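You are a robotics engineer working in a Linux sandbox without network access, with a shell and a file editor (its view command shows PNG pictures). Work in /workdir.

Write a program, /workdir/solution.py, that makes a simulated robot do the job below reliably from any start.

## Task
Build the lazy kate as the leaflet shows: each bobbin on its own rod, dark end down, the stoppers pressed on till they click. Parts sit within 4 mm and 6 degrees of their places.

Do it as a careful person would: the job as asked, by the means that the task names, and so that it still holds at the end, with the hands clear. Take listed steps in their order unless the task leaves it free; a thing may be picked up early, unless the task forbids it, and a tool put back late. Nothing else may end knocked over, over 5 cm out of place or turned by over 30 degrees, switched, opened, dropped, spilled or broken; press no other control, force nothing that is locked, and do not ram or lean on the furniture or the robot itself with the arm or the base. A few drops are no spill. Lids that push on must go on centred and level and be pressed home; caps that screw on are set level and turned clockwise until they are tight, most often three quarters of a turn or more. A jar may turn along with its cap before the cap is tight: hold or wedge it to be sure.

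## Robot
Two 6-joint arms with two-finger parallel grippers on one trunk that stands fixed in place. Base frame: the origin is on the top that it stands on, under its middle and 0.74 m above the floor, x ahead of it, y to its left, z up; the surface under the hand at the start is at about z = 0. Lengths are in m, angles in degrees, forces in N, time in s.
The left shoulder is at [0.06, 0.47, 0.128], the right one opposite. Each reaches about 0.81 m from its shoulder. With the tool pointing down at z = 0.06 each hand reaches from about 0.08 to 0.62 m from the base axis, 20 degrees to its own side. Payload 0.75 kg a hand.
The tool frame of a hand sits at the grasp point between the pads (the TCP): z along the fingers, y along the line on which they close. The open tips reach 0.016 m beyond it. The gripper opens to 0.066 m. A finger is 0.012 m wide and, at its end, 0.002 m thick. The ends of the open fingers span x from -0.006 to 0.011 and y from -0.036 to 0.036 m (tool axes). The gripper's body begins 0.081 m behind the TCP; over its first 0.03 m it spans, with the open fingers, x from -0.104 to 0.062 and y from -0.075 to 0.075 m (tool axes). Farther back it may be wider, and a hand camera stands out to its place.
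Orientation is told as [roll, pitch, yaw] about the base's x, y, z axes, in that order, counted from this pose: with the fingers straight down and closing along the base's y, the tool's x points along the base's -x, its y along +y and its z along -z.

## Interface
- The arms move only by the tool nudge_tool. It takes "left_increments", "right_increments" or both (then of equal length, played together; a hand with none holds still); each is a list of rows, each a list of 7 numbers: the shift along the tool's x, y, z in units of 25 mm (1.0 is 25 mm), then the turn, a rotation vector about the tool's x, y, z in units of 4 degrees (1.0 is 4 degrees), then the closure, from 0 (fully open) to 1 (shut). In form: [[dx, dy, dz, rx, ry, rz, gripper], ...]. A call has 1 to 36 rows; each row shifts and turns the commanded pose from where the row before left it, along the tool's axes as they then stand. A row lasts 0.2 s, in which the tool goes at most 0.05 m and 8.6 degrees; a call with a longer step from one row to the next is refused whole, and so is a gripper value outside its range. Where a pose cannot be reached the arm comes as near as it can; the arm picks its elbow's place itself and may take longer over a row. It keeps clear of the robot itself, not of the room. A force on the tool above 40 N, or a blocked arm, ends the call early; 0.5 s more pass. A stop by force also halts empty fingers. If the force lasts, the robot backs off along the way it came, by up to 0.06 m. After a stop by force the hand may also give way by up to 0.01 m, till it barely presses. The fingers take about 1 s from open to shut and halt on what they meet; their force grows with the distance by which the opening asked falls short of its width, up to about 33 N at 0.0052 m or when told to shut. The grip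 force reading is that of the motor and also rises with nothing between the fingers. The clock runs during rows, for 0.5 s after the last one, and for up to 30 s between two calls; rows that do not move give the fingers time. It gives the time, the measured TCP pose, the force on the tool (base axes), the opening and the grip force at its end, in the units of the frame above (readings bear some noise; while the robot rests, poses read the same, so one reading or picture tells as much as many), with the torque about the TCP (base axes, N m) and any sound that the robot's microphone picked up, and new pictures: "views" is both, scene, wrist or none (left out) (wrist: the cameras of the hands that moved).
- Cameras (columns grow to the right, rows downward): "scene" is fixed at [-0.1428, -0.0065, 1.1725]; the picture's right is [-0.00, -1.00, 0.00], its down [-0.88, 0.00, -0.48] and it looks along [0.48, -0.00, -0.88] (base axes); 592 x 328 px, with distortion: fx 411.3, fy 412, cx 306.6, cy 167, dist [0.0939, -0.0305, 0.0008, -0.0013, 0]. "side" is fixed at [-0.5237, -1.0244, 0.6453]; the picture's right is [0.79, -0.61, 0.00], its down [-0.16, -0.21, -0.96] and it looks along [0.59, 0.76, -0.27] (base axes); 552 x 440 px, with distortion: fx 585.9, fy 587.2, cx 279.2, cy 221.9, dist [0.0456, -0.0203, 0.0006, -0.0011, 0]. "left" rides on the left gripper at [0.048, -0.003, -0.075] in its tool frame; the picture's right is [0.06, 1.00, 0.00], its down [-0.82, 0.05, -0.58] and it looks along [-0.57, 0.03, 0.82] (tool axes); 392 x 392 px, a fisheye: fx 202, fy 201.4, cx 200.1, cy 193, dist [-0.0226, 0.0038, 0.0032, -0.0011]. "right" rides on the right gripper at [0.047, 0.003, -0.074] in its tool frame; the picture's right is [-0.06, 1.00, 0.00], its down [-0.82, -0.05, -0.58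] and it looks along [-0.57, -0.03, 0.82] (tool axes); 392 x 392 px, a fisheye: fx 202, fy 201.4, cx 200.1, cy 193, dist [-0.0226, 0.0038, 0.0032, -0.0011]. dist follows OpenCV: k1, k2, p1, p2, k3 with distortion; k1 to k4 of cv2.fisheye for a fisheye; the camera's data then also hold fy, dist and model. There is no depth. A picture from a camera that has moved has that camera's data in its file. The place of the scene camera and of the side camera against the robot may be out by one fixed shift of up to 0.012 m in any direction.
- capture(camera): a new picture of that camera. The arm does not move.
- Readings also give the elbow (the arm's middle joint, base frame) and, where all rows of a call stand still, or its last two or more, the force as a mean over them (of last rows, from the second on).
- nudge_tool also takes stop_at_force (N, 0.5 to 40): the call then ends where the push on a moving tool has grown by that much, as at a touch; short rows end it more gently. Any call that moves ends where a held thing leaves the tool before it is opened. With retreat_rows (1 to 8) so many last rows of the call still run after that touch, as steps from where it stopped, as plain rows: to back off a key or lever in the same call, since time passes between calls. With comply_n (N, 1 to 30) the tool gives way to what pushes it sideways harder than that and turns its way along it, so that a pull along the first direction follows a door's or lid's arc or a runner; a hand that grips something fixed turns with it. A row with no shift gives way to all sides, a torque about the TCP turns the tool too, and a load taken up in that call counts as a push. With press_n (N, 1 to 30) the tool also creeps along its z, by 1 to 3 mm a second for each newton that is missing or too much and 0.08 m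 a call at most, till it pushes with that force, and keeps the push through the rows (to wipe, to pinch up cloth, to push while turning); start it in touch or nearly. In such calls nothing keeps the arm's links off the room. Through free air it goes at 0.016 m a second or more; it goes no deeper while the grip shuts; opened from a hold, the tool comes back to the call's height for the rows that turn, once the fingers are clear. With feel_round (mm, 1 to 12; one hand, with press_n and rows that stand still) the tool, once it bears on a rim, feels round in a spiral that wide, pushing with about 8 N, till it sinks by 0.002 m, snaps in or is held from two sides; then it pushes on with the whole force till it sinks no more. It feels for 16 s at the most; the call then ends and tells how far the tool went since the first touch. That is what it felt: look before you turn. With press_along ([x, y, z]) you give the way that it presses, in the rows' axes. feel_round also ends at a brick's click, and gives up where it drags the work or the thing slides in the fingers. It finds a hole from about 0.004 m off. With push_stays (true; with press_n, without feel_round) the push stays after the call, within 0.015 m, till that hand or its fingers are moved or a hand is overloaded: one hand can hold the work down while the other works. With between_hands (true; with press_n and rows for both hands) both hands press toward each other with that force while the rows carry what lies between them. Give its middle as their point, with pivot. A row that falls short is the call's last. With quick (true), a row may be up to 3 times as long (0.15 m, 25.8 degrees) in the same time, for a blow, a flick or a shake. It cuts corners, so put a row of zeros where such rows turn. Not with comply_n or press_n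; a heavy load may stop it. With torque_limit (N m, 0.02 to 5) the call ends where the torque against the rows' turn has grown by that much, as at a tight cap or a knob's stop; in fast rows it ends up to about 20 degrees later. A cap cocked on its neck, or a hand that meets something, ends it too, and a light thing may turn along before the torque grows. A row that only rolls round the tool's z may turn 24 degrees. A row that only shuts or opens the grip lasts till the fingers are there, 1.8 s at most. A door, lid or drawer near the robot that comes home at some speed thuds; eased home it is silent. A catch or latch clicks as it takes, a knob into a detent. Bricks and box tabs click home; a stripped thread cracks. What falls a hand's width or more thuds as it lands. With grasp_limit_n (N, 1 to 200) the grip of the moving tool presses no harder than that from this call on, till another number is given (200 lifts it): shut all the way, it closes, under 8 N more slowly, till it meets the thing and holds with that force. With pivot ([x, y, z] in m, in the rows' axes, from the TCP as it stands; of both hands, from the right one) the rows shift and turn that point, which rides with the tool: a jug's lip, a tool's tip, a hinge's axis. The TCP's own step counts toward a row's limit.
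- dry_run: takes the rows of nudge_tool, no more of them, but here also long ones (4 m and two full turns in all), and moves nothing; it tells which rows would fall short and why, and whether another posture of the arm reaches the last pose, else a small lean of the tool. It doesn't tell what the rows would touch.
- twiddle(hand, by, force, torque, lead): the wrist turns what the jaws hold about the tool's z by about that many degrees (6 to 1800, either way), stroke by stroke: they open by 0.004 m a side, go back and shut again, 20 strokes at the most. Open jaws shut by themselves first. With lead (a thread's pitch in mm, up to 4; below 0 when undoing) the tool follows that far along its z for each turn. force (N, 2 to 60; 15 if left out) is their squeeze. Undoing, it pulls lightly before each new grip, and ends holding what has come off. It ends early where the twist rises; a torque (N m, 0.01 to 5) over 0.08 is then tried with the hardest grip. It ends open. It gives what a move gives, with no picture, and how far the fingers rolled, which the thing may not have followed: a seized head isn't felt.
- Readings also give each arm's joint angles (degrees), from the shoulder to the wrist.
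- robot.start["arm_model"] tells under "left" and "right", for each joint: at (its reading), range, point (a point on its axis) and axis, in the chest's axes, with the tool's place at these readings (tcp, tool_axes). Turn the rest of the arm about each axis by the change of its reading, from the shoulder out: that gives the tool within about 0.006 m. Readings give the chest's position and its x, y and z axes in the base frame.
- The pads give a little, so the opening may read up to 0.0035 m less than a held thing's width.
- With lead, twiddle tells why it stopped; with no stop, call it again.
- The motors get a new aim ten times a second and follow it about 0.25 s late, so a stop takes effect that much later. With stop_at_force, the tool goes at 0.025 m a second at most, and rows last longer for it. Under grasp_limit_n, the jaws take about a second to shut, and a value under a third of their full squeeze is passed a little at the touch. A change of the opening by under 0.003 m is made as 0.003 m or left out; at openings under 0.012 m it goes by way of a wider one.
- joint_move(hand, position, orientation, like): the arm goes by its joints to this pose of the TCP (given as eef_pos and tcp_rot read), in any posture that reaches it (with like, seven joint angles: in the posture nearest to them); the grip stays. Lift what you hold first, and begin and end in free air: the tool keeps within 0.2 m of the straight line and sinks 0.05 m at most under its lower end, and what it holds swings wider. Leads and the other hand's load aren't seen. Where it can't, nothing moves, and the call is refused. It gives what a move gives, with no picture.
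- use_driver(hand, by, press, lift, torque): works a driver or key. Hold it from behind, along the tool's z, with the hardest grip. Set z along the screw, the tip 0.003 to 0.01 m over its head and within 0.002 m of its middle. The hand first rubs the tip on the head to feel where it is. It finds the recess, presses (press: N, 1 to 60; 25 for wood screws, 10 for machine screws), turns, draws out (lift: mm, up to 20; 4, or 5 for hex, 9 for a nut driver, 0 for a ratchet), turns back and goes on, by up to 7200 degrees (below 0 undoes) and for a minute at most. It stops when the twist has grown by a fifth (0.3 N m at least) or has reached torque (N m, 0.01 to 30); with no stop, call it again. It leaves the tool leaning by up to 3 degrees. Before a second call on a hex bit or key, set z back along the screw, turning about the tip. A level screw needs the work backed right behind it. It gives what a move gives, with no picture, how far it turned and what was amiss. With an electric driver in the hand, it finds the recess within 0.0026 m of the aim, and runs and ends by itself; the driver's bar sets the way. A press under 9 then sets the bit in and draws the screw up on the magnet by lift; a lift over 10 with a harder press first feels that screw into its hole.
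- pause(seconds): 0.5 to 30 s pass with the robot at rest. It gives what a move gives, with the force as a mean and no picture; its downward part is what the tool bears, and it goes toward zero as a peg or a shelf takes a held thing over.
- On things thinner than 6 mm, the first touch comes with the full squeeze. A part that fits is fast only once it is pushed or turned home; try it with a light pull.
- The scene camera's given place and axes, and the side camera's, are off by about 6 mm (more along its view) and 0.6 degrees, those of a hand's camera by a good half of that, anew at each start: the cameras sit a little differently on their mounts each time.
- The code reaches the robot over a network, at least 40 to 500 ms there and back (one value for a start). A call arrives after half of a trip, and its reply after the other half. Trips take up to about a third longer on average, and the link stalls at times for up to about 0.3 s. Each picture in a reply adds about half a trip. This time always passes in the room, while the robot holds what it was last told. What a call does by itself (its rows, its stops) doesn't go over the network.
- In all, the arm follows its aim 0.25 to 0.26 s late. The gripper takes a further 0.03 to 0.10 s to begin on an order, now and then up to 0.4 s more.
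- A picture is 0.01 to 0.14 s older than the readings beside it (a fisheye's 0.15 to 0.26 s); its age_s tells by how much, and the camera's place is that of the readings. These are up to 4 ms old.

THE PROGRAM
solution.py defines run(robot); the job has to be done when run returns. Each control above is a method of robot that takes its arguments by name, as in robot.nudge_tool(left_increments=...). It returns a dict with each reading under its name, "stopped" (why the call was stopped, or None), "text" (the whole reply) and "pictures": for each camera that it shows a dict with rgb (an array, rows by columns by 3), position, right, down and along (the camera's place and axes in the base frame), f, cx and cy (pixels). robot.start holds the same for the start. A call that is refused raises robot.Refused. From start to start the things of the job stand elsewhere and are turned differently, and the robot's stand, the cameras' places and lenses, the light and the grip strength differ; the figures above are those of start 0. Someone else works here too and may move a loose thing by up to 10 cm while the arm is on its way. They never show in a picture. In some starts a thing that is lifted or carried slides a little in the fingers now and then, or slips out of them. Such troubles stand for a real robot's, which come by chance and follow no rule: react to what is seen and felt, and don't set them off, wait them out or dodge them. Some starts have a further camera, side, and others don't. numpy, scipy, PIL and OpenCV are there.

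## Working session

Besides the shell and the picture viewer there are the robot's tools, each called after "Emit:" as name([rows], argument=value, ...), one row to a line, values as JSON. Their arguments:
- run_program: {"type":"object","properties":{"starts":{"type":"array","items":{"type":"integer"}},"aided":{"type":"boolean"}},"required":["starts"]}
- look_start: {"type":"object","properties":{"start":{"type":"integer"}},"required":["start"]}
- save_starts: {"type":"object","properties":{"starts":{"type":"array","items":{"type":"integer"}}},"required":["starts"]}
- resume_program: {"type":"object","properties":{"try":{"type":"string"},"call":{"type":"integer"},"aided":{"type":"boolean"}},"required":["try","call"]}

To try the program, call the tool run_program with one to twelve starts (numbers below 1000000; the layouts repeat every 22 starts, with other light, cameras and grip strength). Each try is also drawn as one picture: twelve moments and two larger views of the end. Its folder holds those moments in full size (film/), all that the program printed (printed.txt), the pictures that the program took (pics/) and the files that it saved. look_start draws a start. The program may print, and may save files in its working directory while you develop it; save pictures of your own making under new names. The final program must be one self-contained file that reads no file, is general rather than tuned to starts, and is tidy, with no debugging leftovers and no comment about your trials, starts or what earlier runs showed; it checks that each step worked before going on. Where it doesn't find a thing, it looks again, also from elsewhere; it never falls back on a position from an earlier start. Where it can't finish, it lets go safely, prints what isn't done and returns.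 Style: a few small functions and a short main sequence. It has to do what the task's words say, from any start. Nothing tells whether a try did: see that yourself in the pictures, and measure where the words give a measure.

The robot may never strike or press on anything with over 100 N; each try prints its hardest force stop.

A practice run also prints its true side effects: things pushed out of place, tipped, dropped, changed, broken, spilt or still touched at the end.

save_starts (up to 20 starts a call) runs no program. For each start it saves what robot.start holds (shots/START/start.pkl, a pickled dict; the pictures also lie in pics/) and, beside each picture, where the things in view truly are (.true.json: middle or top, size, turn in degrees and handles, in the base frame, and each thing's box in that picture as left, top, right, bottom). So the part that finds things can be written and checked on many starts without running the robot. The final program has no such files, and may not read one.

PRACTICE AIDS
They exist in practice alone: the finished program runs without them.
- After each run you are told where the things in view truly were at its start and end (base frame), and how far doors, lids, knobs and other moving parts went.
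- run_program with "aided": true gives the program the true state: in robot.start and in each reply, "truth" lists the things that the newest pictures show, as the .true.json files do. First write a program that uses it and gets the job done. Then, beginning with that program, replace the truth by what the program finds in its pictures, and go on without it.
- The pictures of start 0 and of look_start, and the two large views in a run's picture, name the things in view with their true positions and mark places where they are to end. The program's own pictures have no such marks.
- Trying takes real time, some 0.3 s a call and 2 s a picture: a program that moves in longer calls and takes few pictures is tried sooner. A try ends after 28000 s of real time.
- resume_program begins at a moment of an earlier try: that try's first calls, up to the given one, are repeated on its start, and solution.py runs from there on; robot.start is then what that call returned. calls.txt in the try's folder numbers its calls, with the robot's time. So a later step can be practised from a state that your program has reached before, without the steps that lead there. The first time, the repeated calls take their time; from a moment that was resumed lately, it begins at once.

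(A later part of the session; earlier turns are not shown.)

Emit:
run_program(starts=[200,201,203,205,207,208,209,210,213,214,216,218])

```text
start 200: the program ran to its end; ended at 1402 s after 661 calls; force stops 0; side effects: none; picture: runs/027_start200/film.png
truly, at the start (base frame, m): steel rod middle [0.365, 0.255, 0.088], turned -90.0 degrees; felt brake pad middle [0.275, 0.24, 0.021], turned -90.0 degrees; spinning bobbin middle [0.392, -0.246, 0.059], turned -54.0 degrees; steel rod middle [0.365, 0.31, 0.088], turned -90.0 degrees; felt brake pad middle [0.275, 0.308, 0.021], turned -90.0 degrees; spinning bobbin middle [0.144, -0.186, 0.05], turned -140.0 degrees; steel rod middle [0.365, 0.365, 0.088], turned -90.0 degrees; felt brake pad middle [0.275, 0.376, 0.021], turned -90.0 degrees; spinning bobbin middle [0.469, -0.071, 0.054], turned 142.0 degrees; wooden stopper middle [0.137, 0.118, 0.013], turned 120.0 degrees; wooden stopper middle [0.184, -0.074, 0.013], turned 88.0 degrees; wooden stopper middle [0.103, 0.04, 0.013], turned 2.0 degrees; napkin basket middle [0.32, -0.56, 0.025], turned -90.0 degrees; leaflet middle [0.521, 0.065, 0.473], turned -89.0 degrees; lazy kate base middle [0.325, 0.07, 0.024], turned -90.0 degrees; lazy kate board middle [0.325, 0.07, 0.016], turned -90.0 degrees
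truly, at the end (base frame, m): steel rod middle [0.325, -0.015, 0.092], turned -159.0 degrees; felt brake pad middle [0.325, -0.015, 0.043], turned -122.0 degrees; spinning bobbin middle [0.326, 0.155, 0.097], turned -4.0 degrees; steel rod middle [0.325, 0.069, 0.092], turned -134.0 degrees; felt brake pad middle [0.325, 0.07, 0.043], turned -107.0 degrees; spinning bobbin middle [0.325, 0.07, 0.097], turned -37.0 degrees; steel rod middle [0.325, 0.154, 0.092], turned -151.0 degrees; felt brake pad middle [0.325, 0.155, 0.043], turned 31.0 degrees; spinning bobbin middle [0.325, -0.014, 0.097], turned 123.0 degrees; wooden stopper middle [0.325, -0.015, 0.168], turned 101.0 degrees; wooden stopper middle [0.325, 0.154, 0.168], turned 78.0 degrees; wooden stopper middle [0.325, 0.069, 0.168], turned 33.0 degrees; napkin basket middle [0.32, -0.56, 0.025], turned -90.0 degrees; lazy kate board middle [0.325, 0.07, 0.016], turned -90.0 degrees; lazy kate base middle [0.325, 0.07, 0.024], turned -90.0 degrees; leaflet middle [0.521, 0.065, 0.473], turned -89.0 degrees
truly, parts that move: label printer lid turns from 0 (shut) to 100 (open) degrees: -0 at the start, -0 to -0 on the way, -0 at the end
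The lazy kate is built.

start 201: the program ran to its end; ended at 1499 s after 713 calls; force stops 0; side effects: none; picture: runs/027_start201/film.png
truly, at the start (base frame, m): steel rod middle [0.365, 0.255, 0.088], turned -90.0 degrees; felt brake pad middle [0.275, 0.24, 0.021], turned -90.0 degrees; spinning bobbin middle [0.345, -0.196, 0.059], turned 149.0 degrees; steel rod middle [0.365, 0.31, 0.088], turned -90.0 degrees; felt brake pad middle [0.275, 0.308, 0.021], turned -90.0 degrees; spinning bobbin middle [0.224, -0.117, 0.059], turned 61.0 degrees; steel rod middle [0.365, 0.365, 0.088], turned -90.0 degrees; felt brake pad middle [0.275, 0.376, 0.021], turned -90.0 degrees; spinning bobbin middle [0.467, 0.07, 0.055], turned 8.0 degrees; wooden stopper middle [0.178, 0.138, 0.013], turned 151.0 degrees; wooden stopper middle [0.219, 0.045, 0.022], turned 94.0 degrees; wooden stopper middle [0.217, -0.031, 0.022], turned -153.0 degrees; napkin basket middle [0.32, -0.56, 0.025], turned -90.0 degrees; yellow t-shirt middle [0.324, 0.734, 0.039], its own corners (two of the hem, then the upper outer ends) [[0.265, 0.728, 0.006], [0.306, 0.733, 0.005], [0.361, 0.636, 0.005], [0.278, 0.81, 0.005]], the middle of its top edge [0.417, 0.727, 0.005], 20% lying open; shirt basket middle [0.32, 0.732, 0.025], turned -90.0 degrees
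truly, at the end (base frame, m): steel rod middle [0.325, -0.015, 0.092], turned 178.0 degrees; felt brake pad middle [0.325, 0.07, 0.043], turned 13.0 degrees; spinning bobbin middle [0.325, 0.154, 0.097], turned -88.0 degrees; steel rod middle [0.325, 0.07, 0.092], turned 178.0 degrees; felt brake pad middle [0.325, 0.155, 0.043], turned 11.0 degrees; spinning bobbin middle [0.326, 0.07, 0.097], turned 116.0 degrees; steel rod middle [0.325, 0.155, 0.092], turned -41.0 degrees; felt brake pad middle [0.325, -0.015, 0.043], turned 1.0 degrees; spinning bobbin middle [0.325, -0.015, 0.097], turned 71.0 degrees; wooden stopper middle [0.325, 0.07, 0.168], turned 151.0 degrees; wooden stopper middle [0.325, 0.155, 0.168], turned 95.0 degrees; wooden stopper middle [0.325, -0.015, 0.168], turned -139.0 degrees; napkin basket middle [0.32, -0.56, 0.025], turned -90.0 degrees; lazy kate board middle [0.325, 0.07, 0.016], turned -90.0 degrees; lazy kate base middle [0.325, 0.07, 0.024], turned -90.0 degrees; leaflet middle [0.522, 0.083, 0.473], turned -92.0 degrees
The lazy kate is built.

start 203: the program ran to its end; ended at 1283 s after 654 calls; force stops 0; side effects: none; picture: runs/027_start203/film.png
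truly, at the start (base frame, m): steel rod middle [0.365, 0.255, 0.088], turned -90.0 degrees; felt brake pad middle [0.275, 0.24, 0.021], turned -90.0 degrees; spinning bobbin middle [0.401, -0.339, 0.026], turned -12.0 degrees; steel rod middle [0.365, 0.31, 0.088], turned -90.0 degrees; felt brake pad middle [0.275, 0.308, 0.021], turned -90.0 degrees; spinning bobbin middle [0.288, -0.122, 0.059], turned -69.0 degrees; steel rod middle [0.365, 0.365, 0.088], turned -90.0 degrees; felt brake pad middle [0.275, 0.376, 0.021], turned -90.0 degrees; spinning bobbin middle [0.436, 0.02, 0.059], turned -102.0 degrees; wooden stopper middle [0.16, 0.15, 0.013], turned -19.0 degrees; wooden stopper middle [0.213, 0.079, 0.022], turned -54.0 degrees; wooden stopper middle [0.152, -0.072, 0.013], turned 21.0 degrees; napkin basket middle [0.32, -0.56, 0.025], turned -90.0 degrees; lazy kate base middle [0.325, 0.07, 0.024], turned -90.0 degrees; lazy kate board middle [0.325, 0.07, 0.016], turned -90.0 degrees; leaflet middle [0.519, 0.065, 0.473], turned -89.0 degrees
truly, at the end (base frame, m): steel rod middle [0.326, -0.015, 0.092], turned -140.0 degrees; felt brake pad middle [0.326, 0.07, 0.043], turned -80.0 degrees; spinning bobbin middle [0.326, 0.155, 0.097], turned -88.0 degrees; steel rod middle [0.325, 0.069, 0.092], turned -125.0 degrees; felt brake pad middle [0.326, 0.154, 0.043], turned 149.0 degrees; spinning bobbin middle [0.325, 0.069, 0.097], turned -39.0 degrees; steel rod middle [0.325, 0.155, 0.092], turned -43.0 degrees; felt brake pad middle [0.325, -0.015, 0.043], turned 13.0 degrees; spinning bobbin middle [0.325, -0.014, 0.097], turned 150.0 degrees; wooden stopper middle [0.326, -0.015, 0.168], turned -41.0 degrees; wooden stopper middle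 [0.325, 0.069, 0.168], turned -69.0 degrees; wooden stopper middle [0.325, 0.155, 0.168], turned 52.0 degrees; napkin basket middle [0.32, -0.56, 0.025], turned -90.0 degrees; lazy kate board middle [0.325, 0.07, 0.016], turned -90.0 degrees; lazy kate base middle [0.325, 0.07, 0.024], turned -90.0 degrees; yellow t-shirt middle [0.324, 0.734, 0.039], its own corners (two of the hem, then the upper outer ends) [[0.265, 0.728, 0.006], [0.306, 0.733, 0.005], [0.361, 0.636, 0.005], [0.278, 0.81, 0.005]], the middle of its top edge [0.417, 0.727, 0.005], 20% lying open
truly, parts that move: label printer lid turns from 0 (shut) to 100 (open) degrees: -0 at the start, -0 to -0 on the way, -0 at the end
The lazy kate is built.

start 205: the program ran to its end; ended at 1388 s after 697 calls; force stops 0; side effects: none; picture: runs/027_start205/film.png
truly, at the start (base frame, m): steel rod middle [0.365, 0.255, 0.088], turned -90.0 degrees; felt brake pad middle [0.275, 0.24, 0.021], turned -90.0 degrees; spinning bobbin middle [0.399, -0.316, 0.05], turned 101.0 degrees; steel rod middle [0.365, 0.31, 0.088], turned -90.0 degrees; felt brake pad middle [0.275, 0.308, 0.021], turned -90.0 degrees; spinning bobbin middle [0.238, -0.106, 0.059], turned 82.0 degrees; steel rod middle [0.365, 0.365, 0.088], turned -90.0 degrees; felt brake pad middle [0.275, 0.376, 0.021], turned -90.0 degrees; spinning bobbin middle [0.415, -0.046, 0.059], turned -170.0 degrees; wooden stopper middle [0.126, 0.143, 0.013], turned 131.0 degrees; wooden stopper middle [0.246, -0.043, 0.022], turned 43.0 degrees; wooden stopper middle [0.129, -0.013, 0.013], turned 94.0 degrees; napkin basket middle [0.32, -0.56, 0.025], turned -90.0 degrees; leaflet middle [0.529, 0.051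, 0.473], turned -89.0 degrees; lazy kate base middle [0.325, 0.07, 0.024], turned -90.0 degrees; lazy kate board middle [0.325, 0.07, 0.016], turned -90.0 degrees
truly, at the end (base frame, m): steel rod middle [0.325, -0.015, 0.092], turned -140.0 degrees; felt brake pad middle [0.324, -0.015, 0.043], turned -100.0 degrees; spinning bobbin middle [0.326, 0.155, 0.097], turned 175.0 degrees; steel rod middle [0.325, 0.069, 0.092], turned 178.0 degrees; felt brake pad middle [0.325, 0.07, 0.043], turned -102.0 degrees; spinning bobbin middle [0.326, 0.069, 0.097], turned 125.0 degrees; steel rod middle [0.325, 0.155, 0.092], turned 179.0 degrees; felt brake pad middle [0.326, 0.155, 0.043], turned 31.0 degrees; spinning bobbin middle [0.325, -0.015, 0.097], turned -176.0 degrees; wooden stopper middle [0.325, -0.015, 0.168], turned 90.0 degrees; wooden stopper middle [0.325, 0.155, 0.168], turned 31.0 degrees; wooden stopper middle [0.325, 0.069, 0.168], turned 133.0 degrees; napkin basket middle [0.32, -0.56, 0.025], turned -90.0 degrees; lazy kate board middle [0.325, 0.07, 0.016], turned -90.0 degrees; lazy kate base middle [0.325, 0.07, 0.024], turned -90.0 degrees; yellow t-shirt middle [0.324, 0.734, 0.039], its own corners (two of the hem, then the upper outer ends) [[0.265, 0.728, 0.006], [0.306, 0.733, 0.005], [0.361, 0.636, 0.005], [0.278, 0.81, 0.005]], the middle of its top edge [0.417, 0.727, 0.005], 20% lying open
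The lazy kate is built.

start 207: the program ran to its end; ended at 1475 s after 661 calls; force stops 0; side effects: none; picture: runs/027_start207/film.png
truly, at the start (base frame, m): steel rod middle [0.365, 0.255, 0.088], turned -90.0 degrees; felt brake pad middle [0.275, 0.24, 0.021], turned -90.0 degrees; spinning bobbin middle [0.374, -0.232, 0.059], turned 14.0 degrees; steel rod middle [0.365, 0.31, 0.088], turned -90.0 degrees; felt brake pad middle [0.275, 0.308, 0.021], turned -90.0 degrees; spinning bobbin middle [0.262, -0.144, 0.059], turned 144.0 degrees; steel rod middle [0.365, 0.365, 0.088], turned -90.0 degrees; felt brake pad middle [0.275, 0.376, 0.021], turned -90.0 degrees; spinning bobbin middle [0.469, -0.006, 0.057], turned 4.0 degrees; wooden stopper middle [0.168, 0.119, 0.013], turned 117.0 degrees; wooden stopper middle [0.159, -0.031, 0.013], turned 54.0 degrees; wooden stopper middle [0.329, -0.106, 0.022], turned -101.0 degrees; napkin basket middle [0.32, -0.56, 0.025], turned -90.0 degrees; leaflet middle [0.523, 0.089, 0.473], turned -91.0 degrees; yellow t-shirt middle [0.324, 0.734, 0.039], its own corners (two of the hem, then the upper outer ends) [[0.265, 0.728, 0.006], [0.306, 0.733, 0.005], [0.361, 0.636, 0.005], [0.278, 0.81, 0.005]], the middle of its top edge [0.417, 0.727, 0.005], 20% lying open; lazy kate board middle [0.325, 0.07, 0.016], turned -90.0 degrees
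truly, at the end (base frame, m): steel rod middle [0.325, -0.015, 0.092], turned -140.0 degrees; felt brake pad middle [0.326, -0.014, 0.043], turned -90.0 degrees; spinning bobbin middle [0.326, 0.155, 0.097], turned 42.0 degrees; steel rod middle [0.325, 0.07, 0.092], turned 177.0 degrees; felt brake pad middle [0.325, 0.071, 0.043], turned -103.0 degrees; spinning bobbin middle [0.325, 0.071, 0.097], turned -149.0 degrees; steel rod middle [0.325, 0.155, 0.092], turned -178.0 degrees; felt brake pad middle [0.326, 0.155, 0.043], turned 32.0 degrees; spinning bobbin middle [0.326, -0.015, 0.097], turned -38.0 degrees; wooden stopper middle [0.325, -0.015, 0.168], turned 97.0 degrees; wooden stopper middle [0.325, 0.07, 0.168], turned 74.0 degrees; wooden stopper middle [0.325, 0.155, 0.168], turned -171.0 degrees; napkin basket middle [0.32, -0.56, 0.025], turned -90.0 degrees; lazy kate base middle [0.325, 0.07, 0.024], turned -90.0 degrees; lazy kate board middle [0.325, 0.07, 0.016], turned -90.0 degrees; leaflet middle [0.523, 0.089, 0.473], turned -91.0 degrees
Trying again, as the orange bobbin is not where it should be.
The lazy kate is built.

start 208: the program ran to its end; ended at 2081 s after 997 calls; force stops 0; side effects: none; picture: runs/027_start208/film.png
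truly, at the start (base frame, m): steel rod middle [0.365, 0.255, 0.088], turned -90.0 degrees; felt brake pad middle [0.275, 0.24, 0.021], turned -90.0 degrees; spinning bobbin middle [0.383, -0.299, 0.054], turned 124.0 degrees; steel rod middle [0.365, 0.31, 0.088], turned -90.0 degrees; felt brake pad middle [0.275, 0.308, 0.021], turned -90.0 degrees; spinning bobbin middle [0.229, -0.13, 0.059], turned 70.0 degrees; steel rod middle [0.365, 0.365, 0.088], turned -90.0 degrees; felt brake pad middle [0.275, 0.376, 0.021], turned -90.0 degrees; spinning bobbin middle [0.471, -0.012, 0.054], turned 8.0 degrees; wooden stopper middle [0.151, 0.136, 0.012], turned -156.0 degrees; wooden stopper middle [0.118, 0.048, 0.013], turned -155.0 degrees; wooden stopper middle [0.245, -0.049, 0.022], turned -81.0 degrees; napkin basket middle [0.32, -0.56, 0.025], turned -90.0 degrees; yellow t-shirt middle [0.324, 0.734, 0.039], its own corners (two of the hem, then the upper outer ends) [[0.265, 0.728, 0.006], [0.306, 0.733, 0.005], [0.361, 0.636, 0.005], [0.278, 0.81, 0.005]], the middle of its top edge [0.417, 0.727, 0.005], 20% lying open; shirt basket middle [0.32, 0.732, 0.025], turned -90.0 degrees
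truly, at the end (base frame, m): steel rod middle [0.326, -0.015, 0.092], turned -136.0 degrees; felt brake pad middle [0.326, -0.015, 0.043], turned -104.0 degrees; spinning bobbin middle [0.326, 0.154, 0.097], turned 179.0 degrees; steel rod middle [0.325, 0.07, 0.092], turned 177.0 degrees; felt brake pad middle [0.326, 0.07, 0.043], turned -103.0 degrees; spinning bobbin middle [0.325, 0.07, 0.097], turned 122.0 degrees; steel rod middle [0.326, 0.155, 0.092], turned -44.0 degrees; felt brake pad middle [0.326, 0.155, 0.043], turned 31.0 degrees; spinning bobbin middle [0.326, -0.016, 0.097], turned 0.0 degrees; wooden stopper middle [0.326, 0.155, 0.168], turned -129.0 degrees; wooden stopper middle [0.325, 0.07, 0.168], turned -135.0 degrees; wooden stopper middle [0.326, -0.015, 0.168], turned -102.0 degrees; napkin basket middle [0.32, -0.56, 0.025], turned -90.0 degrees; lazy kate board middle [0.325, 0.07, 0.016], turned -90.0 degrees; lazy kate base middle [0.325, 0.07, 0.024], turned -90.0 degrees; leaflet middle [0.519, 0.062, 0.473], turned -89.0 degrees
Trying again, as the teal bobbin is not where it should be.
Trying again, as the stopper is not where it should be.
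Trying again, as the stopper is not where it should be.
Trying again, as the stopper is not where it should be.
Trying again, as the stopper is not where it should be.
Trying again, as the stopper is not where it should be.
Trying again, as the stopper is not where it should be.
Trying again, as the stopper is not where it should be.
Trying again, as the stopper is not where it should be.
Trying again, as the stopper is not where it should be.
Trying again, as the stopper is not where it should be.
Trying again, as the stopper is not where it should be.
Trying again, as the stopper is not where it should be.
Trying again, as the stopper is not where it should be.
Not done: the left stopper.

start 209: the program ran to its end; ended at 1408 s after 692 calls; force stops 0; side effects: none; picture: runs/027_start209/film.png
truly, at the start (base frame, m): steel rod middle [0.365, 0.255, 0.088], turned -90.0 degrees; felt brake pad middle [0.275, 0.24, 0.021], turned -90.0 degrees; spinning bobbin middle [0.344, -0.34, 0.05], turned -116.0 degrees; steel rod middle [0.365, 0.31, 0.088], turned -90.0 degrees; felt brake pad middle [0.275, 0.308, 0.021], turned -90.0 degrees; spinning bobbin middle [0.118, -0.161, 0.05], turned 17.0 degrees; steel rod middle [0.365, 0.365, 0.088], turned -90.0 degrees; felt brake pad middle [0.275, 0.376, 0.021], turned -90.0 degrees; spinning bobbin middle [0.463, -0.056, 0.055], turned 136.0 degrees; wooden stopper middle [0.158, 0.141, 0.013], turned -169.0 degrees; wooden stopper middle [0.144, -0.046, 0.013], turned 142.0 degrees; wooden stopper middle [0.155, 0.054, 0.013], turned 2.0 degrees; napkin basket middle [0.32, -0.56, 0.025], turned -90.0 degrees; yellow t-shirt middle [0.324, 0.734, 0.039], its own corners (two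 of the hem, then the upper outer ends) [[0.265, 0.728, 0.006], [0.306, 0.733, 0.005], [0.361, 0.636, 0.005], [0.278, 0.81, 0.005]], the middle of its top edge [0.417, 0.727, 0.005], 20% lying open; shirt basket middle [0.32, 0.732, 0.025], turned -90.0 degrees; snap tube middle [0.77, 0.515, 0.326], turned -153.0 degrees
truly, at the end (base frame, m): steel rod middle [0.325, -0.015, 0.092], turned 174.0 degrees; felt brake pad middle [0.326, 0.069, 0.043], turned -81.0 degrees; spinning bobbin middle [0.326, 0.156, 0.097], turned 80.0 degrees; steel rod middle [0.325, 0.07, 0.092], turned 149.0 degrees; felt brake pad middle [0.325, 0.154, 0.043], turned -103.0 degrees; spinning bobbin middle [0.326, 0.071, 0.097], turned 113.0 degrees; steel rod middle [0.325, 0.155, 0.092], turned -34.0 degrees; felt brake pad middle [0.326, -0.015, 0.043], turned 43.0 degrees; spinning bobbin middle [0.325, -0.015, 0.097], turned 124.0 degrees; wooden stopper middle [0.325, -0.015, 0.168], turned 173.0 degrees; wooden stopper middle [0.325, 0.155, 0.168], turned -179.0 degrees; wooden stopper middle [0.325, 0.07, 0.168], turned -13.0 degrees; napkin basket middle [0.32, -0.56, 0.025], turned -90.0 degrees; lazy kate board middle [0.325, 0.07, 0.016], turned -90.0 degrees; lazy kate base middle [0.325, 0.07, 0.024], turned -90.0 degrees; leaflet middle [0.519, 0.065, 0.473], turned -91.0 degrees
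truly, parts that move: label printer lid turns from 0 (shut) to 100 (open) degrees: -0 at the start, -0 to -0 on the way, -0 at the end
Trying again, as the stopper is not where it should be.
Trying again, as the stopper is not where it should be.
The lazy kate is built.

start 210: the program ran to its end; ended at 1119 s after 479 calls; force stops 0; side effects: none; picture: runs/027_start210/film.png
truly, at the start (base frame, m): steel rod middle [0.365, 0.255, 0.088], turned -90.0 degrees; felt brake pad middle [0.275, 0.24, 0.021], turned -90.0 degrees; spinning bobbin middle [0.447, -0.295, 0.054], turned -140.0 degrees; steel rod middle [0.365, 0.31, 0.088], turned -90.0 degrees; felt brake pad middle [0.275, 0.308, 0.021], turned -90.0 degrees; spinning bobbin middle [0.234, -0.132, 0.059], turned 1.0 degrees; steel rod middle [0.365, 0.365, 0.088], turned -90.0 degrees; felt brake pad middle [0.275, 0.376, 0.021], turned -90.0 degrees; spinning bobbin middle [0.401, -0.151, 0.059], turned -171.0 degrees; wooden stopper middle [0.14, 0.141, 0.013], turned 84.0 degrees; wooden stopper middle [0.152, 0.028, 0.013], turned -80.0 degrees; wooden stopper middle [0.249, 0.086, 0.022], turned -161.0 degrees; napkin basket middle [0.32, -0.56, 0.025], turned -90.0 degrees; yellow t-shirt middle [0.324, 0.734, 0.039], its own corners (two of the hem, then the upper outer ends) [[0.265, 0.728, 0.006], [0.306, 0.733, 0.005], [0.361, 0.636, 0.005], [0.278, 0.81, 0.005]], the middle of its top edge [0.417, 0.727, 0.005], 20% lying open; shirt basket middle [0.32, 0.732, 0.025], turned -90.0 degrees; lazy kate board middle [0.325, 0.07, 0.016], turned -90.0 degrees
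truly, at the end (base frame, m): steel rod middle [0.325, -0.015, 0.092], turned -145.0 degrees; felt brake pad middle [0.324, -0.015, 0.043], turned -102.0 degrees; spinning bobbin middle [0.447, -0.295, 0.054], turned -140.0 degrees; steel rod middle [0.325, 0.07, 0.092], turned -180.0 degrees; felt brake pad middle [0.324, 0.071, 0.043], turned -103.0 degrees; spinning bobbin middle [0.234, -0.132, 0.059], turned 1.0 degrees; steel rod middle [0.405, 0.155, 0.038], turned -73.0 degrees; felt brake pad middle [0.368, 0.151, 0.056], turned -35.0 degrees; spinning bobbin middle [0.401, -0.151, 0.059], turned -171.0 degrees; wooden stopper middle [0.14, 0.141, 0.013], turned 84.0 degrees; wooden stopper middle [0.152, 0.028, 0.013], turned -80.0 degrees; wooden stopper middle [0.249, 0.086, 0.022], turned -161.0 degrees; napkin basket middle [0.32, -0.56, 0.025], turned -90.0 degrees; lazy kate base middle [0.325, 0.07, 0.024], turned -90.0 degrees; lazy kate board middle [0.325, 0.07, 0.016], turned -90.0 degrees; leaflet middle [0.529, 0.08, 0.473], turned -90.0 degrees
Trying again, as the felt pad is not where it should be.
Trying again, as the felt pad is not where it should be.
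Trying again, as no part for the left felt pad is found or can be reached.
Trying again, as no part for the left felt pad is found or can be reached.
Trying again, as no part for the left felt pad is found or can be reached.
Trying again, as the felt pad is not where it should be.
Trying again, as no part for the left felt pad is found or can be reached.
Trying again, as no part for the left felt pad is found or can be reached.
Trying again, as no part for the left felt pad is found or can be reached.
Trying again, as no part for the left felt pad is found or can be reached.
Trying again, as no part for the left felt pad is found or can be reached.
Trying again, as no part for the left felt pad is found or can be reached.
Trying again, as no part for the left felt pad is found or can be reached.
Trying again, as no part for the left felt pad is found or can be reached.
Not done: the left felt pad, the middle grey bobbin, the right teal bobbin, the left orange bobbin, the right stopper, the middle stopper, the left stopper.

start 213: the program ran to its end; ended at 1407 s after 645 calls; force stops 0; side effects: none; picture: runs/027_start213/film.png
truly, at the start (base frame, m): steel rod middle [0.365, 0.255, 0.088], turned -90.0 degrees; felt brake pad middle [0.275, 0.24, 0.021], turned -90.0 degrees; spinning bobbin middle [0.422, -0.221, 0.059], turned -2.0 degrees; steel rod middle [0.365, 0.31, 0.088], turned -90.0 degrees; felt brake pad middle [0.275, 0.308, 0.021], turned -90.0 degrees; spinning bobbin middle [0.246, -0.148, 0.059], turned 16.0 degrees; steel rod middle [0.365, 0.365, 0.088], turned -90.0 degrees; felt brake pad middle [0.275, 0.376, 0.021], turned -90.0 degrees; spinning bobbin middle [0.419, -0.138, 0.059], turned -33.0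 degrees; wooden stopper middle [0.137, 0.147, 0.013], turned 91.0 degrees; wooden stopper middle [0.143, -0.01, 0.013], turned -141.0 degrees; wooden stopper middle [0.335, -0.143, 0.022], turned 20.0 degrees; napkin basket middle [0.32, -0.56, 0.025], turned -90.0 degrees; yellow t-shirt middle [0.324, 0.734, 0.039], its own corners (two of the hem, then the upper outer ends) [[0.265, 0.728, 0.006], [0.306, 0.733, 0.005], [0.361, 0.636, 0.005], [0.278, 0.81, 0.005]], the middle of its top edge [0.417, 0.727, 0.005], 20% lying open; shirt basket middle [0.32, 0.732, 0.025], turned -90.0 degrees; lazy kate board middle [0.325, 0.07, 0.016], turned -90.0 degrees
truly, at the end (base frame, m): steel rod middle [0.325, -0.015, 0.092], turned -143.0 degrees; felt brake pad middle [0.326, 0.07, 0.043], turned -80.0 degrees; spinning bobbin middle [0.326, 0.154, 0.097], turned -165.0 degrees; steel rod middle [0.325, 0.07, 0.092], turned 150.0 degrees; felt brake pad middle [0.326, 0.154, 0.043], turned 147.0 degrees; spinning bobbin middle [0.326, 0.07, 0.097], turned 73.0 degrees; steel rod middle [0.325, 0.155, 0.092], turned -42.0 degrees; felt brake pad middle [0.326, -0.016, 0.043], turned 13.0 degrees; spinning bobbin middle [0.325, -0.016, 0.097], turned 57.0 degrees; wooden stopper middle [0.325, 0.155, 0.168], turned -94.0 degrees; wooden stopper middle [0.325, 0.07, 0.168], turned -101.0 degrees; wooden stopper middle [0.325, -0.015, 0.168], turned 30.0 degrees; napkin basket middle [0.32, -0.56, 0.025], turned -90.0 degrees; lazy kate board middle [0.325, 0.07, 0.016], turned -90.0 degrees; lazy kate base middle [0.325, 0.07, 0.024], turned -90.0 degrees; yellow t-shirt middle [0.324, 0.734, 0.039], its own corners (two of the hem, then the upper outer ends) [[0.265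, 0.728, 0.006], [0.306, 0.733, 0.005], [0.361, 0.636, 0.005], [0.278, 0.81, 0.005]], the middle of its top edge [0.417, 0.727, 0.005], 20% lying open
truly, parts that move: label printer lid turns from 0 (shut) to 100 (open) degrees: -0 at the start, -0 to -0 on the way, -0 at the end
The lazy kate is built.

start 214: the program ran to its end; ended at 1420 s after 675 calls; force stops 0; side effects: none; picture: runs/027_start214/film.png
truly, at the start (base frame, m): steel rod middle [0.365, 0.205, 0.088], turned -90.0 degrees; felt brake pad middle [0.275, 0.19, 0.021], turned -90.0 degrees; spinning bobbin middle [0.372, -0.347, 0.05], turned 138.0 degrees; steel rod middle [0.365, 0.26, 0.088], turned -90.0 degrees; felt brake pad middle [0.275, 0.258, 0.021], turned -90.0 degrees; spinning bobbin middle [0.228, -0.237, 0.059], turned 30.0 degrees; steel rod middle [0.365, 0.315, 0.088], turned -90.0 degrees; felt brake pad middle [0.275, 0.326, 0.021], turned -90.0 degrees; spinning bobbin middle [0.47, 0.075, 0.054], turned 128.0 degrees; wooden stopper middle [0.149, 0.083, 0.013], turned 155.0 degrees; wooden stopper middle [0.136, -0.08, 0.013], turned 135.0 degrees; wooden stopper middle [0.158, -0.023, 0.013], turned 90.0 degrees; napkin basket middle [0.32, -0.61, 0.025], turned -90.0 degrees; yellow t-shirt middle [0.324, 0.684, 0.039], its own corners (two of the hem, then the upper outer ends) [[0.265, 0.678, 0.006], [0.306, 0.683, 0.005], [0.361, 0.586, 0.005], [0.278, 0.76, 0.005]], the middle of its top edge [0.417, 0.677, 0.005], 20% lying open; shirt basket middle [0.32, 0.682, 0.025], turned -90.0 degrees; lazy kate board middle [0.325, 0.02, 0.016], turned -90.0 degrees
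truly, at the end (base frame, m): steel rod middle [0.325, -0.065, 0.092], turned -168.0 degrees; felt brake pad middle [0.326, -0.065, 0.043], turned -92.0 degrees; spinning bobbin middle [0.326, 0.106, 0.097], turned -106.0 degrees; steel rod middle [0.325, 0.02, 0.092], turned 173.0 degrees; felt brake pad middle [0.325, 0.02, 0.043], turned -102.0 degrees; spinning bobbin middle [0.325, 0.021, 0.097], turned -62.0 degrees; steel rod middle [0.325, 0.105, 0.092], turned -48.0 degrees; felt brake pad middle [0.326, 0.105, 0.043], turned -77.0 degrees; spinning bobbin middle [0.324, -0.066, 0.097], turned 57.0 degrees; wooden stopper middle [0.325, -0.065, 0.168], turned 134.0 degrees; wooden stopper middle [0.325, 0.02, 0.168], turned 174.0 degrees; wooden stopper middle [0.325, 0.105, 0.168], turned 66.0 degrees; napkin basket middle [0.32, -0.61, 0.025], turned -90.0 degrees; yellow t-shirt middle [0.324, 0.684, 0.039], its own corners (two of the hem, then the upper outer ends) [[0.265, 0.678, 0.006], [0.306, 0.683, 0.005], [0.361, 0.586, 0.005], [0.278, 0.76, 0.005]], the middle of its top edge [0.417, 0.677, 0.005], 20% lying open; shirt basket middle [0.32, 0.682, 0.025], turned -90.0 degrees; lazy kate board middle [0.325, 0.02, 0.016], turned -90.0 degrees
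The lazy kate is built.

start 216: the program ran to its end; ended at 1584 s after 731 calls; force stops 0; side effects: none; picture: runs/027_start216/film.png
truly, at the start (base frame, m): steel rod middle [0.365, 0.255, 0.088], turned -90.0 degrees; felt brake pad middle [0.275, 0.24, 0.021], turned -90.0 degrees; spinning bobbin middle [0.389, -0.189, 0.059], turned 87.0 degrees; steel rod middle [0.365, 0.31, 0.088], turned -90.0 degrees; felt brake pad middle [0.275, 0.308, 0.021], turned -90.0 degrees; spinning bobbin middle [0.13, -0.109, 0.05], turned 35.0 degrees; steel rod middle [0.365, 0.365, 0.088], turned -90.0 degrees; felt brake pad middle [0.275, 0.376, 0.021], turned -90.0 degrees; spinning bobbin middle [0.468, -0.106, 0.055], turned -129.0 degrees; wooden stopper middle [0.173, 0.127, 0.013], turned 126.0 degrees; wooden stopper middle [0.249, 0.032, 0.022], turned 83.0 degrees; wooden stopper middle [0.301, -0.106, 0.022], turned 52.0 degrees; napkin basket middle [0.32, -0.56, 0.025], turned -90.0 degrees; yellow t-shirt middle [0.324, 0.734, 0.039], its own corners (two of the hem, then the upper outer ends) [[0.265, 0.728, 0.006], [0.306, 0.733, 0.005], [0.361, 0.636, 0.005], [0.278, 0.81, 0.005]], the middle of its top edge [0.417, 0.727, 0.005], 20% lying open; shirt basket middle [0.32, 0.732, 0.025], turned -90.0 degrees; snap tube middle [0.77, 0.515, 0.326], turned -153.0 degrees
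truly, at the end (base frame, m): steel rod middle [0.325, -0.015, 0.092], turned -145.0 degrees; felt brake pad middle [0.325, 0.069, 0.043], turned 32.0 degrees; spinning bobbin middle [0.326, 0.154, 0.097], turned 180.0 degrees; steel rod middle [0.325, 0.07, 0.092], turned 157.0 degrees; felt brake pad middle [0.326, 0.155, 0.043], turned 10.0 degrees; spinning bobbin middle [0.325, 0.07, 0.097], turned 146.0 degrees; steel rod middle [0.325, 0.154, 0.092], turned -162.0 degrees; felt brake pad middle [0.326, -0.016, 0.043], turned 32.0 degrees; spinning bobbin middle [0.325, -0.015, 0.097], turned -141.0 degrees; wooden stopper middle [0.325, -0.015, 0.168], turned 106.0 degrees; wooden stopper middle [0.325, 0.07, 0.168], turned 53.0 degrees; wooden stopper middle [0.325, 0.154, 0.168], turned -35.0 degrees; napkin basket middle [0.32, -0.56, 0.025], turned -90.0 degrees; yellow t-shirt middle [0.324, 0.734, 0.039], its own corners (two of the hem, then the upper outer ends) [[0.265, 0.728, 0.006], [0.306, 0.733, 0.005], [0.361, 0.636, 0.005], [0.278, 0.81, 0.005]], the middle of its top edge [0.417, 0.727, 0.005], 20% lying open; lazy kate board middle [0.325, 0.07, 0.016], turned -90.0 degrees; lazy kate base middle [0.325, 0.07, 0.024], turned -90.0 degrees
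truly, parts that move: label printer lid turns from 0 (shut) to 100 (open) degrees: -0 at the start, -0 to -0 on the way, -0 at the end
Trying again, as things are not as they were by the rod.
The lazy kate is built.

start 218: the program ran to its end; ended at 1383 s after 633 calls; force stops 0; side effects: none; picture: runs/027_start218/film.png
truly, at the start (base frame, m): steel rod middle [0.365, 0.255, 0.088], turned -90.0 degrees; felt brake pad middle [0.275, 0.24, 0.021], turned -90.0 degrees; spinning bobbin middle [0.452, -0.178, 0.058], turned 86.0 degrees; steel rod middle [0.365, 0.31, 0.088], turned -90.0 degrees; felt brake pad middle [0.275, 0.308, 0.021], turned -90.0 degrees; spinning bobbin middle [0.144, -0.172, 0.026], turned -77.0 degrees; steel rod middle [0.365, 0.365, 0.088], turned -90.0 degrees; felt brake pad middle [0.275, 0.376, 0.021], turned -90.0 degrees; spinning bobbin middle [0.436, 0.063, 0.059], turned -29.0 degrees; wooden stopper middle [0.177, 0.157, 0.013], turned -3.0 degrees; wooden stopper middle [0.148, -0.007, 0.013], turned -154.0 degrees; wooden stopper middle [0.347, -0.153, 0.022], turned 171.0 degrees; napkin basket middle [0.32, -0.56, 0.025], turned -90.0 degrees; yellow t-shirt middle [0.324, 0.734, 0.039], its own corners (two of the hem, then the upper outer ends) [[0.265, 0.728, 0.006], [0.306, 0.733, 0.005], [0.361, 0.636, 0.005], [0.278, 0.81, 0.005]], the middle of its top edge [0.417, 0.727, 0.005], 20% lying open; leaflet middle [0.526, 0.093, 0.473], turned -90.0 degrees; lazy kate board middle [0.325, 0.07, 0.016], turned -90.0 degrees
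truly, at the end (base frame, m): steel rod middle [0.325, -0.015, 0.092], turned 179.0 degrees; felt brake pad middle [0.325, 0.07, 0.043], turned 33.0 degrees; spinning bobbin middle [0.325, 0.155, 0.097], turned 150.0 degrees; steel rod middle [0.325, 0.07, 0.092], turned -108.0 degrees; felt brake pad middle [0.325, 0.155, 0.043], turned 10.0 degrees; spinning bobbin middle [0.325, 0.071, 0.097], turned 37.0 degrees; steel rod middle [0.325, 0.155, 0.092], turned -42.0 degrees; felt brake pad middle [0.324, -0.015, 0.043], turned 32.0 degrees; spinning bobbin middle [0.326, -0.014, 0.097], turned 0.0 degrees; wooden stopper middle [0.325, 0.07, 0.168], turned -5.0 degrees; wooden stopper middle [0.325, -0.015, 0.168], turned -174.0 degrees; wooden stopper middle [0.325, 0.155, 0.168], turned 121.0 degrees; napkin basket middle [0.32, -0.56, 0.025], turned -90.0 degrees; lazy kate board middle [0.325, 0.07, 0.016], turned -90.0 degrees; lazy kate base middle [0.325, 0.07, 0.024], turned -90.0 degrees; leaflet middle [0.526, 0.093, 0.473], turned -90.0 degrees
truly, parts that move: label printer lid turns from 0 (shut) to 100 (open) degrees: -0 at the start, -0 to -0 on the way, -0 at the end
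The lazy kate is built.
```

```bash
cd /workdir
ls runs/027_start210 runs/027_start210/pics | head -20; ls runs/027_start210/pics | wc -l; head -5 runs/027_start210/calls.txt | cut -c1-300
```

```text
runs/027_start210:
calls.txt
film
film.png
pics
printed.txt
solution.py

runs/027_start210/pics:
000_left.json
000_left.png
000_right.json
000_right.png
000_scene.json
000_scene.png
000_side.json
000_side.png
007_scene.json
007_scene.png
011_left.json
466
1 2.6 s joint_move
2 7.0 s nudge_tool
3 8.1 s joint_move
4 12.4 s nudge_tool
5 12.8 s capture
```

View /workdir/runs/027_start210/film.png

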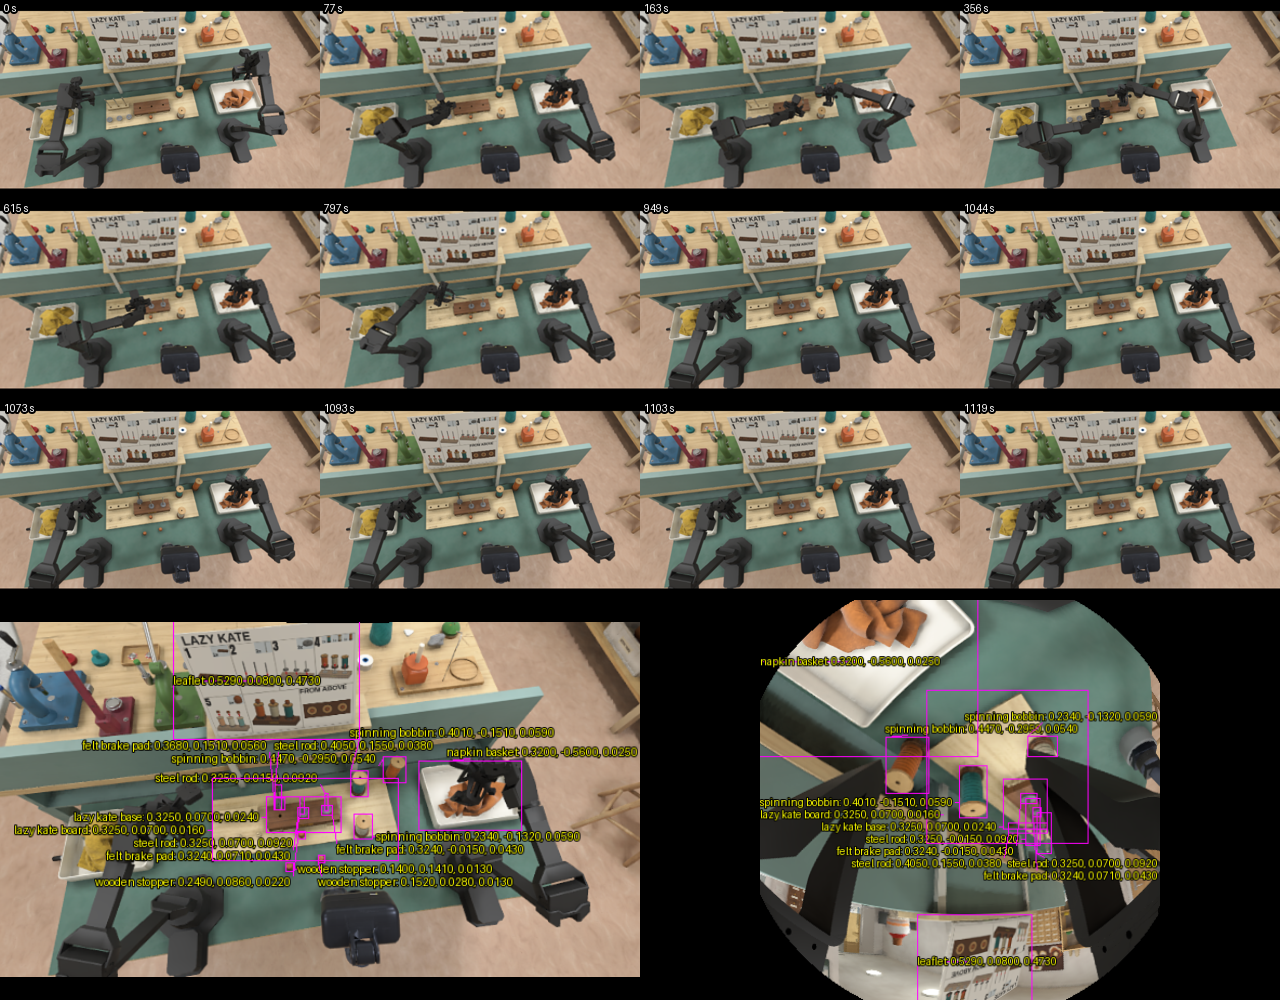

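```bash
cd /workdir; cat tile.py | head -30; ls runs/027_start210/pics | grep png | tr '\n' ' ' | sed 's/\.png//g; s/_left/l/g; s/_right/r/g; s/_scene/s/g'; echo; awk '{printf "%s:%s%s ", $1,$2,substr($4,1,1)}' runs/027_start210/calls.txt | cut -c1-6000
```

```text
import sys,cv2,numpy as np
# tile.py out scale ncols files...
out,s,n=sys.argv[1],float(sys.argv[2]),int(sys.argv[3])
ims=[]
for f in sys.argv[4:]:
    im=cv2.imread(f); im=cv2.resize(im,None,fx=s,fy=s,interpolation=cv2.INTER_CUBIC if s>1 else cv2.INTER_AREA); cv2.putText(im,f.split('/')[-1][:-4],(3,14),0,0.5,(0,255,255),1); ims.append(im)
H=max(i.shape[0] for i in ims);W=max(i.shape[1] for i in ims)
ims=[cv2.copyMakeBorder(i,0,H-i.shape[0],0,W-i.shape[1],0) for i in ims]
while len(ims)%n: ims.append(ims[0]*0)
cv2.imwrite(out,np.vstack([np.hstack(ims[i:i+n]) for i in range(0,len(ims),n)]))
000l 000r 000s 000_side 007s 011l 012r 013s 017l 023r 028s 032l 034l 037l 041l 048l 049r 052l 053r 056l 057r 060l 061r 064l 065r 068l 069r 071l 072r 075l 076r 079l 080r 082l 083r 086l 087r 091l 092r 093s 099l 100r 101s 104l 107l 109l 113l 122l 123r 125l 126r 129l 130r 132l 133r 135l 136r 140l 141r 142s 149l 151l 153l 156l 164l 165r 167l 168r 170l 171r 174l 175r 177l 178r 180l 181r 184l 185r 187s 193l 196l 198l 201l 207l 208r 210l 211r 213l 214r 216l 217r 220l 221r 223l 224r 226l 227r 230l 231r 232s 237l 239l 241l 245l 250l 251r 254l 255r 257l 258r 260l 261r 263l 264r 266l 267r 270l 271r 273l 274r 276l 277r 280l 281r 282s 290l 292l 294l 297l 304l 305r 307l 308r 310l 311r 313l 314r 317l 318r 320l 321r 323l 324r 326l 327r 330l 331r 341l 342r 343s 346l 351r 356l 362r 365s 369l 371l 373l 376l 385l 386r 388l 389r 391l 392r 395l 396r 398l 399r 401l 402r 404l 405r 407l 408r 410l 411r 415l 416r 424l 425r 426s 429l 434r 437s 440l 441r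 442s 443s 446l 447r 448s 449s 452l 453r 454s 455s 459l 461l 469l 470r 471s 474l 479r 482s 485l 486r 487s 488s 491l 492r 493s 494s 497l 498r 499s 500s 503l 504r 505s 506s 509l 510r 511s 512s 515l 516r 517s 518s 521l 522r 523s 524s 
1:2.6j 2:7.0n 3:8.1j 4:12.4n 5:12.8c 6:16.7p 7:19.1p 8:20.0n 9:21.2n 10:22.1c 11:23.4j 12:27.6n 13:28.6n 14:30.0j 15:33.9n 16:34.9j 17:38.5n 18:39.5n 19:41.0j 20:44.8n 21:59.8c 22:61.9j 23:69.3n 24:70.3n 25:72.9n 26:73.9n 27:76.5n 28:77.5n 29:79.3n 30:82.3n 31:83.3n 32:84.7j 33:89.5n 34:90.7j 35:95.2n 36:96.2n 37:97.4n 38:101.9n 39:102.9n 40:104.1n 41:108.6n 42:109.6n 43:110.7n 44:115.5n 45:116.6n 46:117.8n 47:122.4n 48:123.4n 49:124.6n 50:129.2n 51:130.3n 52:131.4n 53:134.3n 54:135.3n 55:136.4n 56:138.3n 57:139.3n 58:140.6n 59:145.3n 60:146.3n 61:147.5n 62:151.2n 63:152.2n 64:153.3n 65:155.8n 66:156.8n 67:158.0n 68:160.0n 69:162.8n 70:163.8n 71:164.9n 72:166.2c 73:167.6j 74:175.2n 75:176.3j 76:180.9n 77:181.9n 78:183.0n 79:184.2c 80:186.0j 81:193.6n 82:194.6n 83:197.3n 84:198.3n 85:200.7n 86:201.7n 87:203.5n 88:206.5n 89:207.5n 90:209.3j 91:217.4n 92:218.8n 93:220.0j 94:228.1n 95:230.0n 96:231.1n 97:232.2n 98:236.7n 99:237.7n 100:238.8n 101:243.2n 102:244.2n 103:245.4n 104:247.9n 105:248.9n 106:250.1n 107:252.4n 108:253.4n 109:254.5n 110:256.3n 111:259.1n 112:260.1n 113:261.2n 114:262.4c 115:263.8j 116:271.8n 117:273.6n 118:275.2j 119:281.5n 120:282.5n 121:285.3n 122:286.3n 123:289.1n 124:290.1n 125:292.0n 126:295.0n 127:296.0n 128:297.8j 129:305.8n 130:307.4n 131:308.6j 132:316.6n 133:317.6n 134:318.8n 135:323.2n 136:324.2n 137:325.4n 138:329.9n 139:330.8n 140:332.0n 141:336.4n 142:337.4n 143:338.6n 144:341.6n 145:342.6n 146:343.7n 147:346.1n 148:347.1n 149:348.3n 150:350.1n 151:352.9n 152:353.9n 153:355.1n 154:356.4c 155:358.9j 156:367.1n 157:368.1n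 158:369.1j 159:371.6n 160:372.6n 161:375.4n 162:376.4n 163:378.9n 164:379.9n 165:382.5n 166:385.6n 167:386.6n 168:388.3j 169:393.9n 170:395.1j 171:400.1n 172:401.2n 173:402.3n 174:407.0n 175:408.0n 176:409.2n 177:413.7n 178:414.7n 179:415.9n 180:418.9n 181:419.9n 182:421.1n 183:424.6n 184:425.7n 185:426.8n 186:430.4n 187:431.4n 188:432.6n 189:436.3n 190:437.3n 191:438.5n 192:440.4n 193:443.2n 194:444.2n 195:445.4n 196:446.7c 197:448.6j 198:453.4n 199:454.5j 200:459.5n 201:460.6n 202:463.2n 203:464.2n 204:466.6n 205:467.6n 206:471.2n 207:474.2n 208:475.2n 209:477.0j 210:482.2n 211:483.4j 212:489.9n 213:490.9n 214:492.0n 215:496.6n 216:497.6n 217:498.8n 218:503.3n 219:504.3n 220:505.5n 221:509.9n 222:511.0n 223:512.1n 224:515.1n 225:516.1n 226:517.3n 227:520.8n 228:521.9n 229:523.0n 230:526.5n 231:527.5n 232:528.8n 233:532.3n 234:533.3n 235:534.5n 236:536.6n 237:537.6n 238:538.8n 239:540.9n 240:543.7n 241:544.6n 242:545.8n 243:547.0c 244:548.7j 245:555.2n 246:561.5j 247:569.5n 248:577.5n 249:581.9n 250:582.9n 251:585.7n 252:586.7n 253:589.2n 254:590.2n 255:593.0n 256:596.1n 257:597.1n 258:598.9j 259:607.0n 260:615.0n 261:616.2j 262:623.6n 263:624.6n 264:625.8n 265:630.3n 266:631.3n 267:632.5n 268:637.0n 269:638.0n 270:639.2n 271:642.0n 272:643.1n 273:644.3n 274:647.8n 275:648.8n 276:650.0n 277:653.5n 278:654.5n 279:655.7n 280:659.1n 281:660.1n 282:661.4n 283:663.4n 284:664.4n 285:665.6n 286:667.8n 287:670.6n 288:671.6n 289:672.8n 290:676.0p 291:677.2n 292:679.2n 293:681.5p 294:682.5j 295:690.0n 296:691.1j 297:698.9n 298:700.0n 299:701.1n 300:702.3c 301:703.7j 302:707.5n 303:708.5n 304:710.1j 305:713.9n 306:715.0j 307:718.9n 308:719.9n 309:721.6j 310:725.6n 311:728.1j 312:732.3n 313:733.4n 314:734.9j 315:738.9n 316:740.0j 317:744.2n 318:745.3n 319:746.8j 320:751.2n 321:753.1c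 322:754.8j 323:762.9n 324:770.1n 325:771.1n 326:774.1n 327:775.1n 328:777.7n 329:778.7n 330:782.3n 331:785.3n 332:786.3n 333:789.4j 334:797.5n 335:805.5n 336:806.7n 337:807.8j 338:815.8n 339:817.3n 340:818.3n 341:819.4n 342:824.9n 343:825.9n 344:827.1n 345:832.8n 346:833.8n 347:834.9n 348:840.6n 349:841.6n 350:842.8n 351:848.5n 352:849.6n 353:850.8n 354:856.6n 355:857.6n 356:858.7n 357:864.5n 358:865.5n 359:866.6n 360:870.9n 361:871.9n 362:873.0n 363:878.7n 364:879.8n 365:880.9n 366:884.6n 367:887.4n 368:888.4n 369:889.5n 370:892.9p 371:895.2p 372:896.2j 373:899.6n 374:900.7j 375:908.7n 376:910.2n 377:911.2n 378:912.3n 379:913.5c 380:914.9j 381:918.7n 382:919.7n 383:921.4j 384:925.2n 385:926.3j 386:930.3n 387:931.3n 388:933.0j 389:937.0n 390:938.9c 391:942.4p 392:944.8p 393:945.8n 394:946.9n 395:948.2c 396:949.0c 397:952.6p 398:954.9p 399:955.9n 400:957.1n 401:958.4c 402:959.1c 403:962.5p 404:964.9p 405:965.9n 406:967.0n 407:968.2c 408:969.0c 409:971.2j 410:979.2n 411:986.1n 412:987.1n 413:990.2n 414:991.2n 415:994.1p 416:995.3n 417:997.3n 418:999.6p 419:1000.7j 420:1008.7n 421:1015.5n 422:1016.5n 423:1017.7n 424:1018.9c 425:1020.3j 426:1024.1n 427:1025.1n 428:1026.8j 429:1030.6n 430:1031.6j 431:1035.6n 432:1036.6n 433:1038.3j 434:1042.3n 435:1044.2c 436:1047.6p 437:1049.9p 438:1050.9n 439:1052.1n 440:1053.2c 441:1054.0c 442:1057.4p 443:1059.7p 444:1060.8n 445:1061.9n 446:1063.1c 447:1063.8c 448:1067.3p 449:1069.6p 450:1070.6n 451:1071.8n 452:1072.9c 453:1073.6c 454:1077.0p 455:1079.4p 456:1080.4n 457:1081.5n 458:1082.7c 459:1083.3c 460:1086.9p 461:1089.2p 462:1090.2n 463:1091.4n 464:1092.6c 465:1093.2c 466:1096.7p 467:1099.0p 468:1100.0n 469:1101.2n 470:1102.5c 471:1103.2c 472:1106.7p 473:1109.0p 474:1110.0n 475:1111.2n 476:1112.4c 477:1113.1c 478:1116.6p 479:1118.9p 
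```

```bash
cd /workdir/runs/027_start210/pics; python3 /workdir/tile.py /workdir/v/a.jpg 0.8 6 {313_left,314_right,317_left,318_right,320_left,321_right,323_left,324_right,326_left,327_right,330_left,331_right,341_left,342_right,346_left,351_right,356_left,362_right}.png
```

```text
(no output)
```

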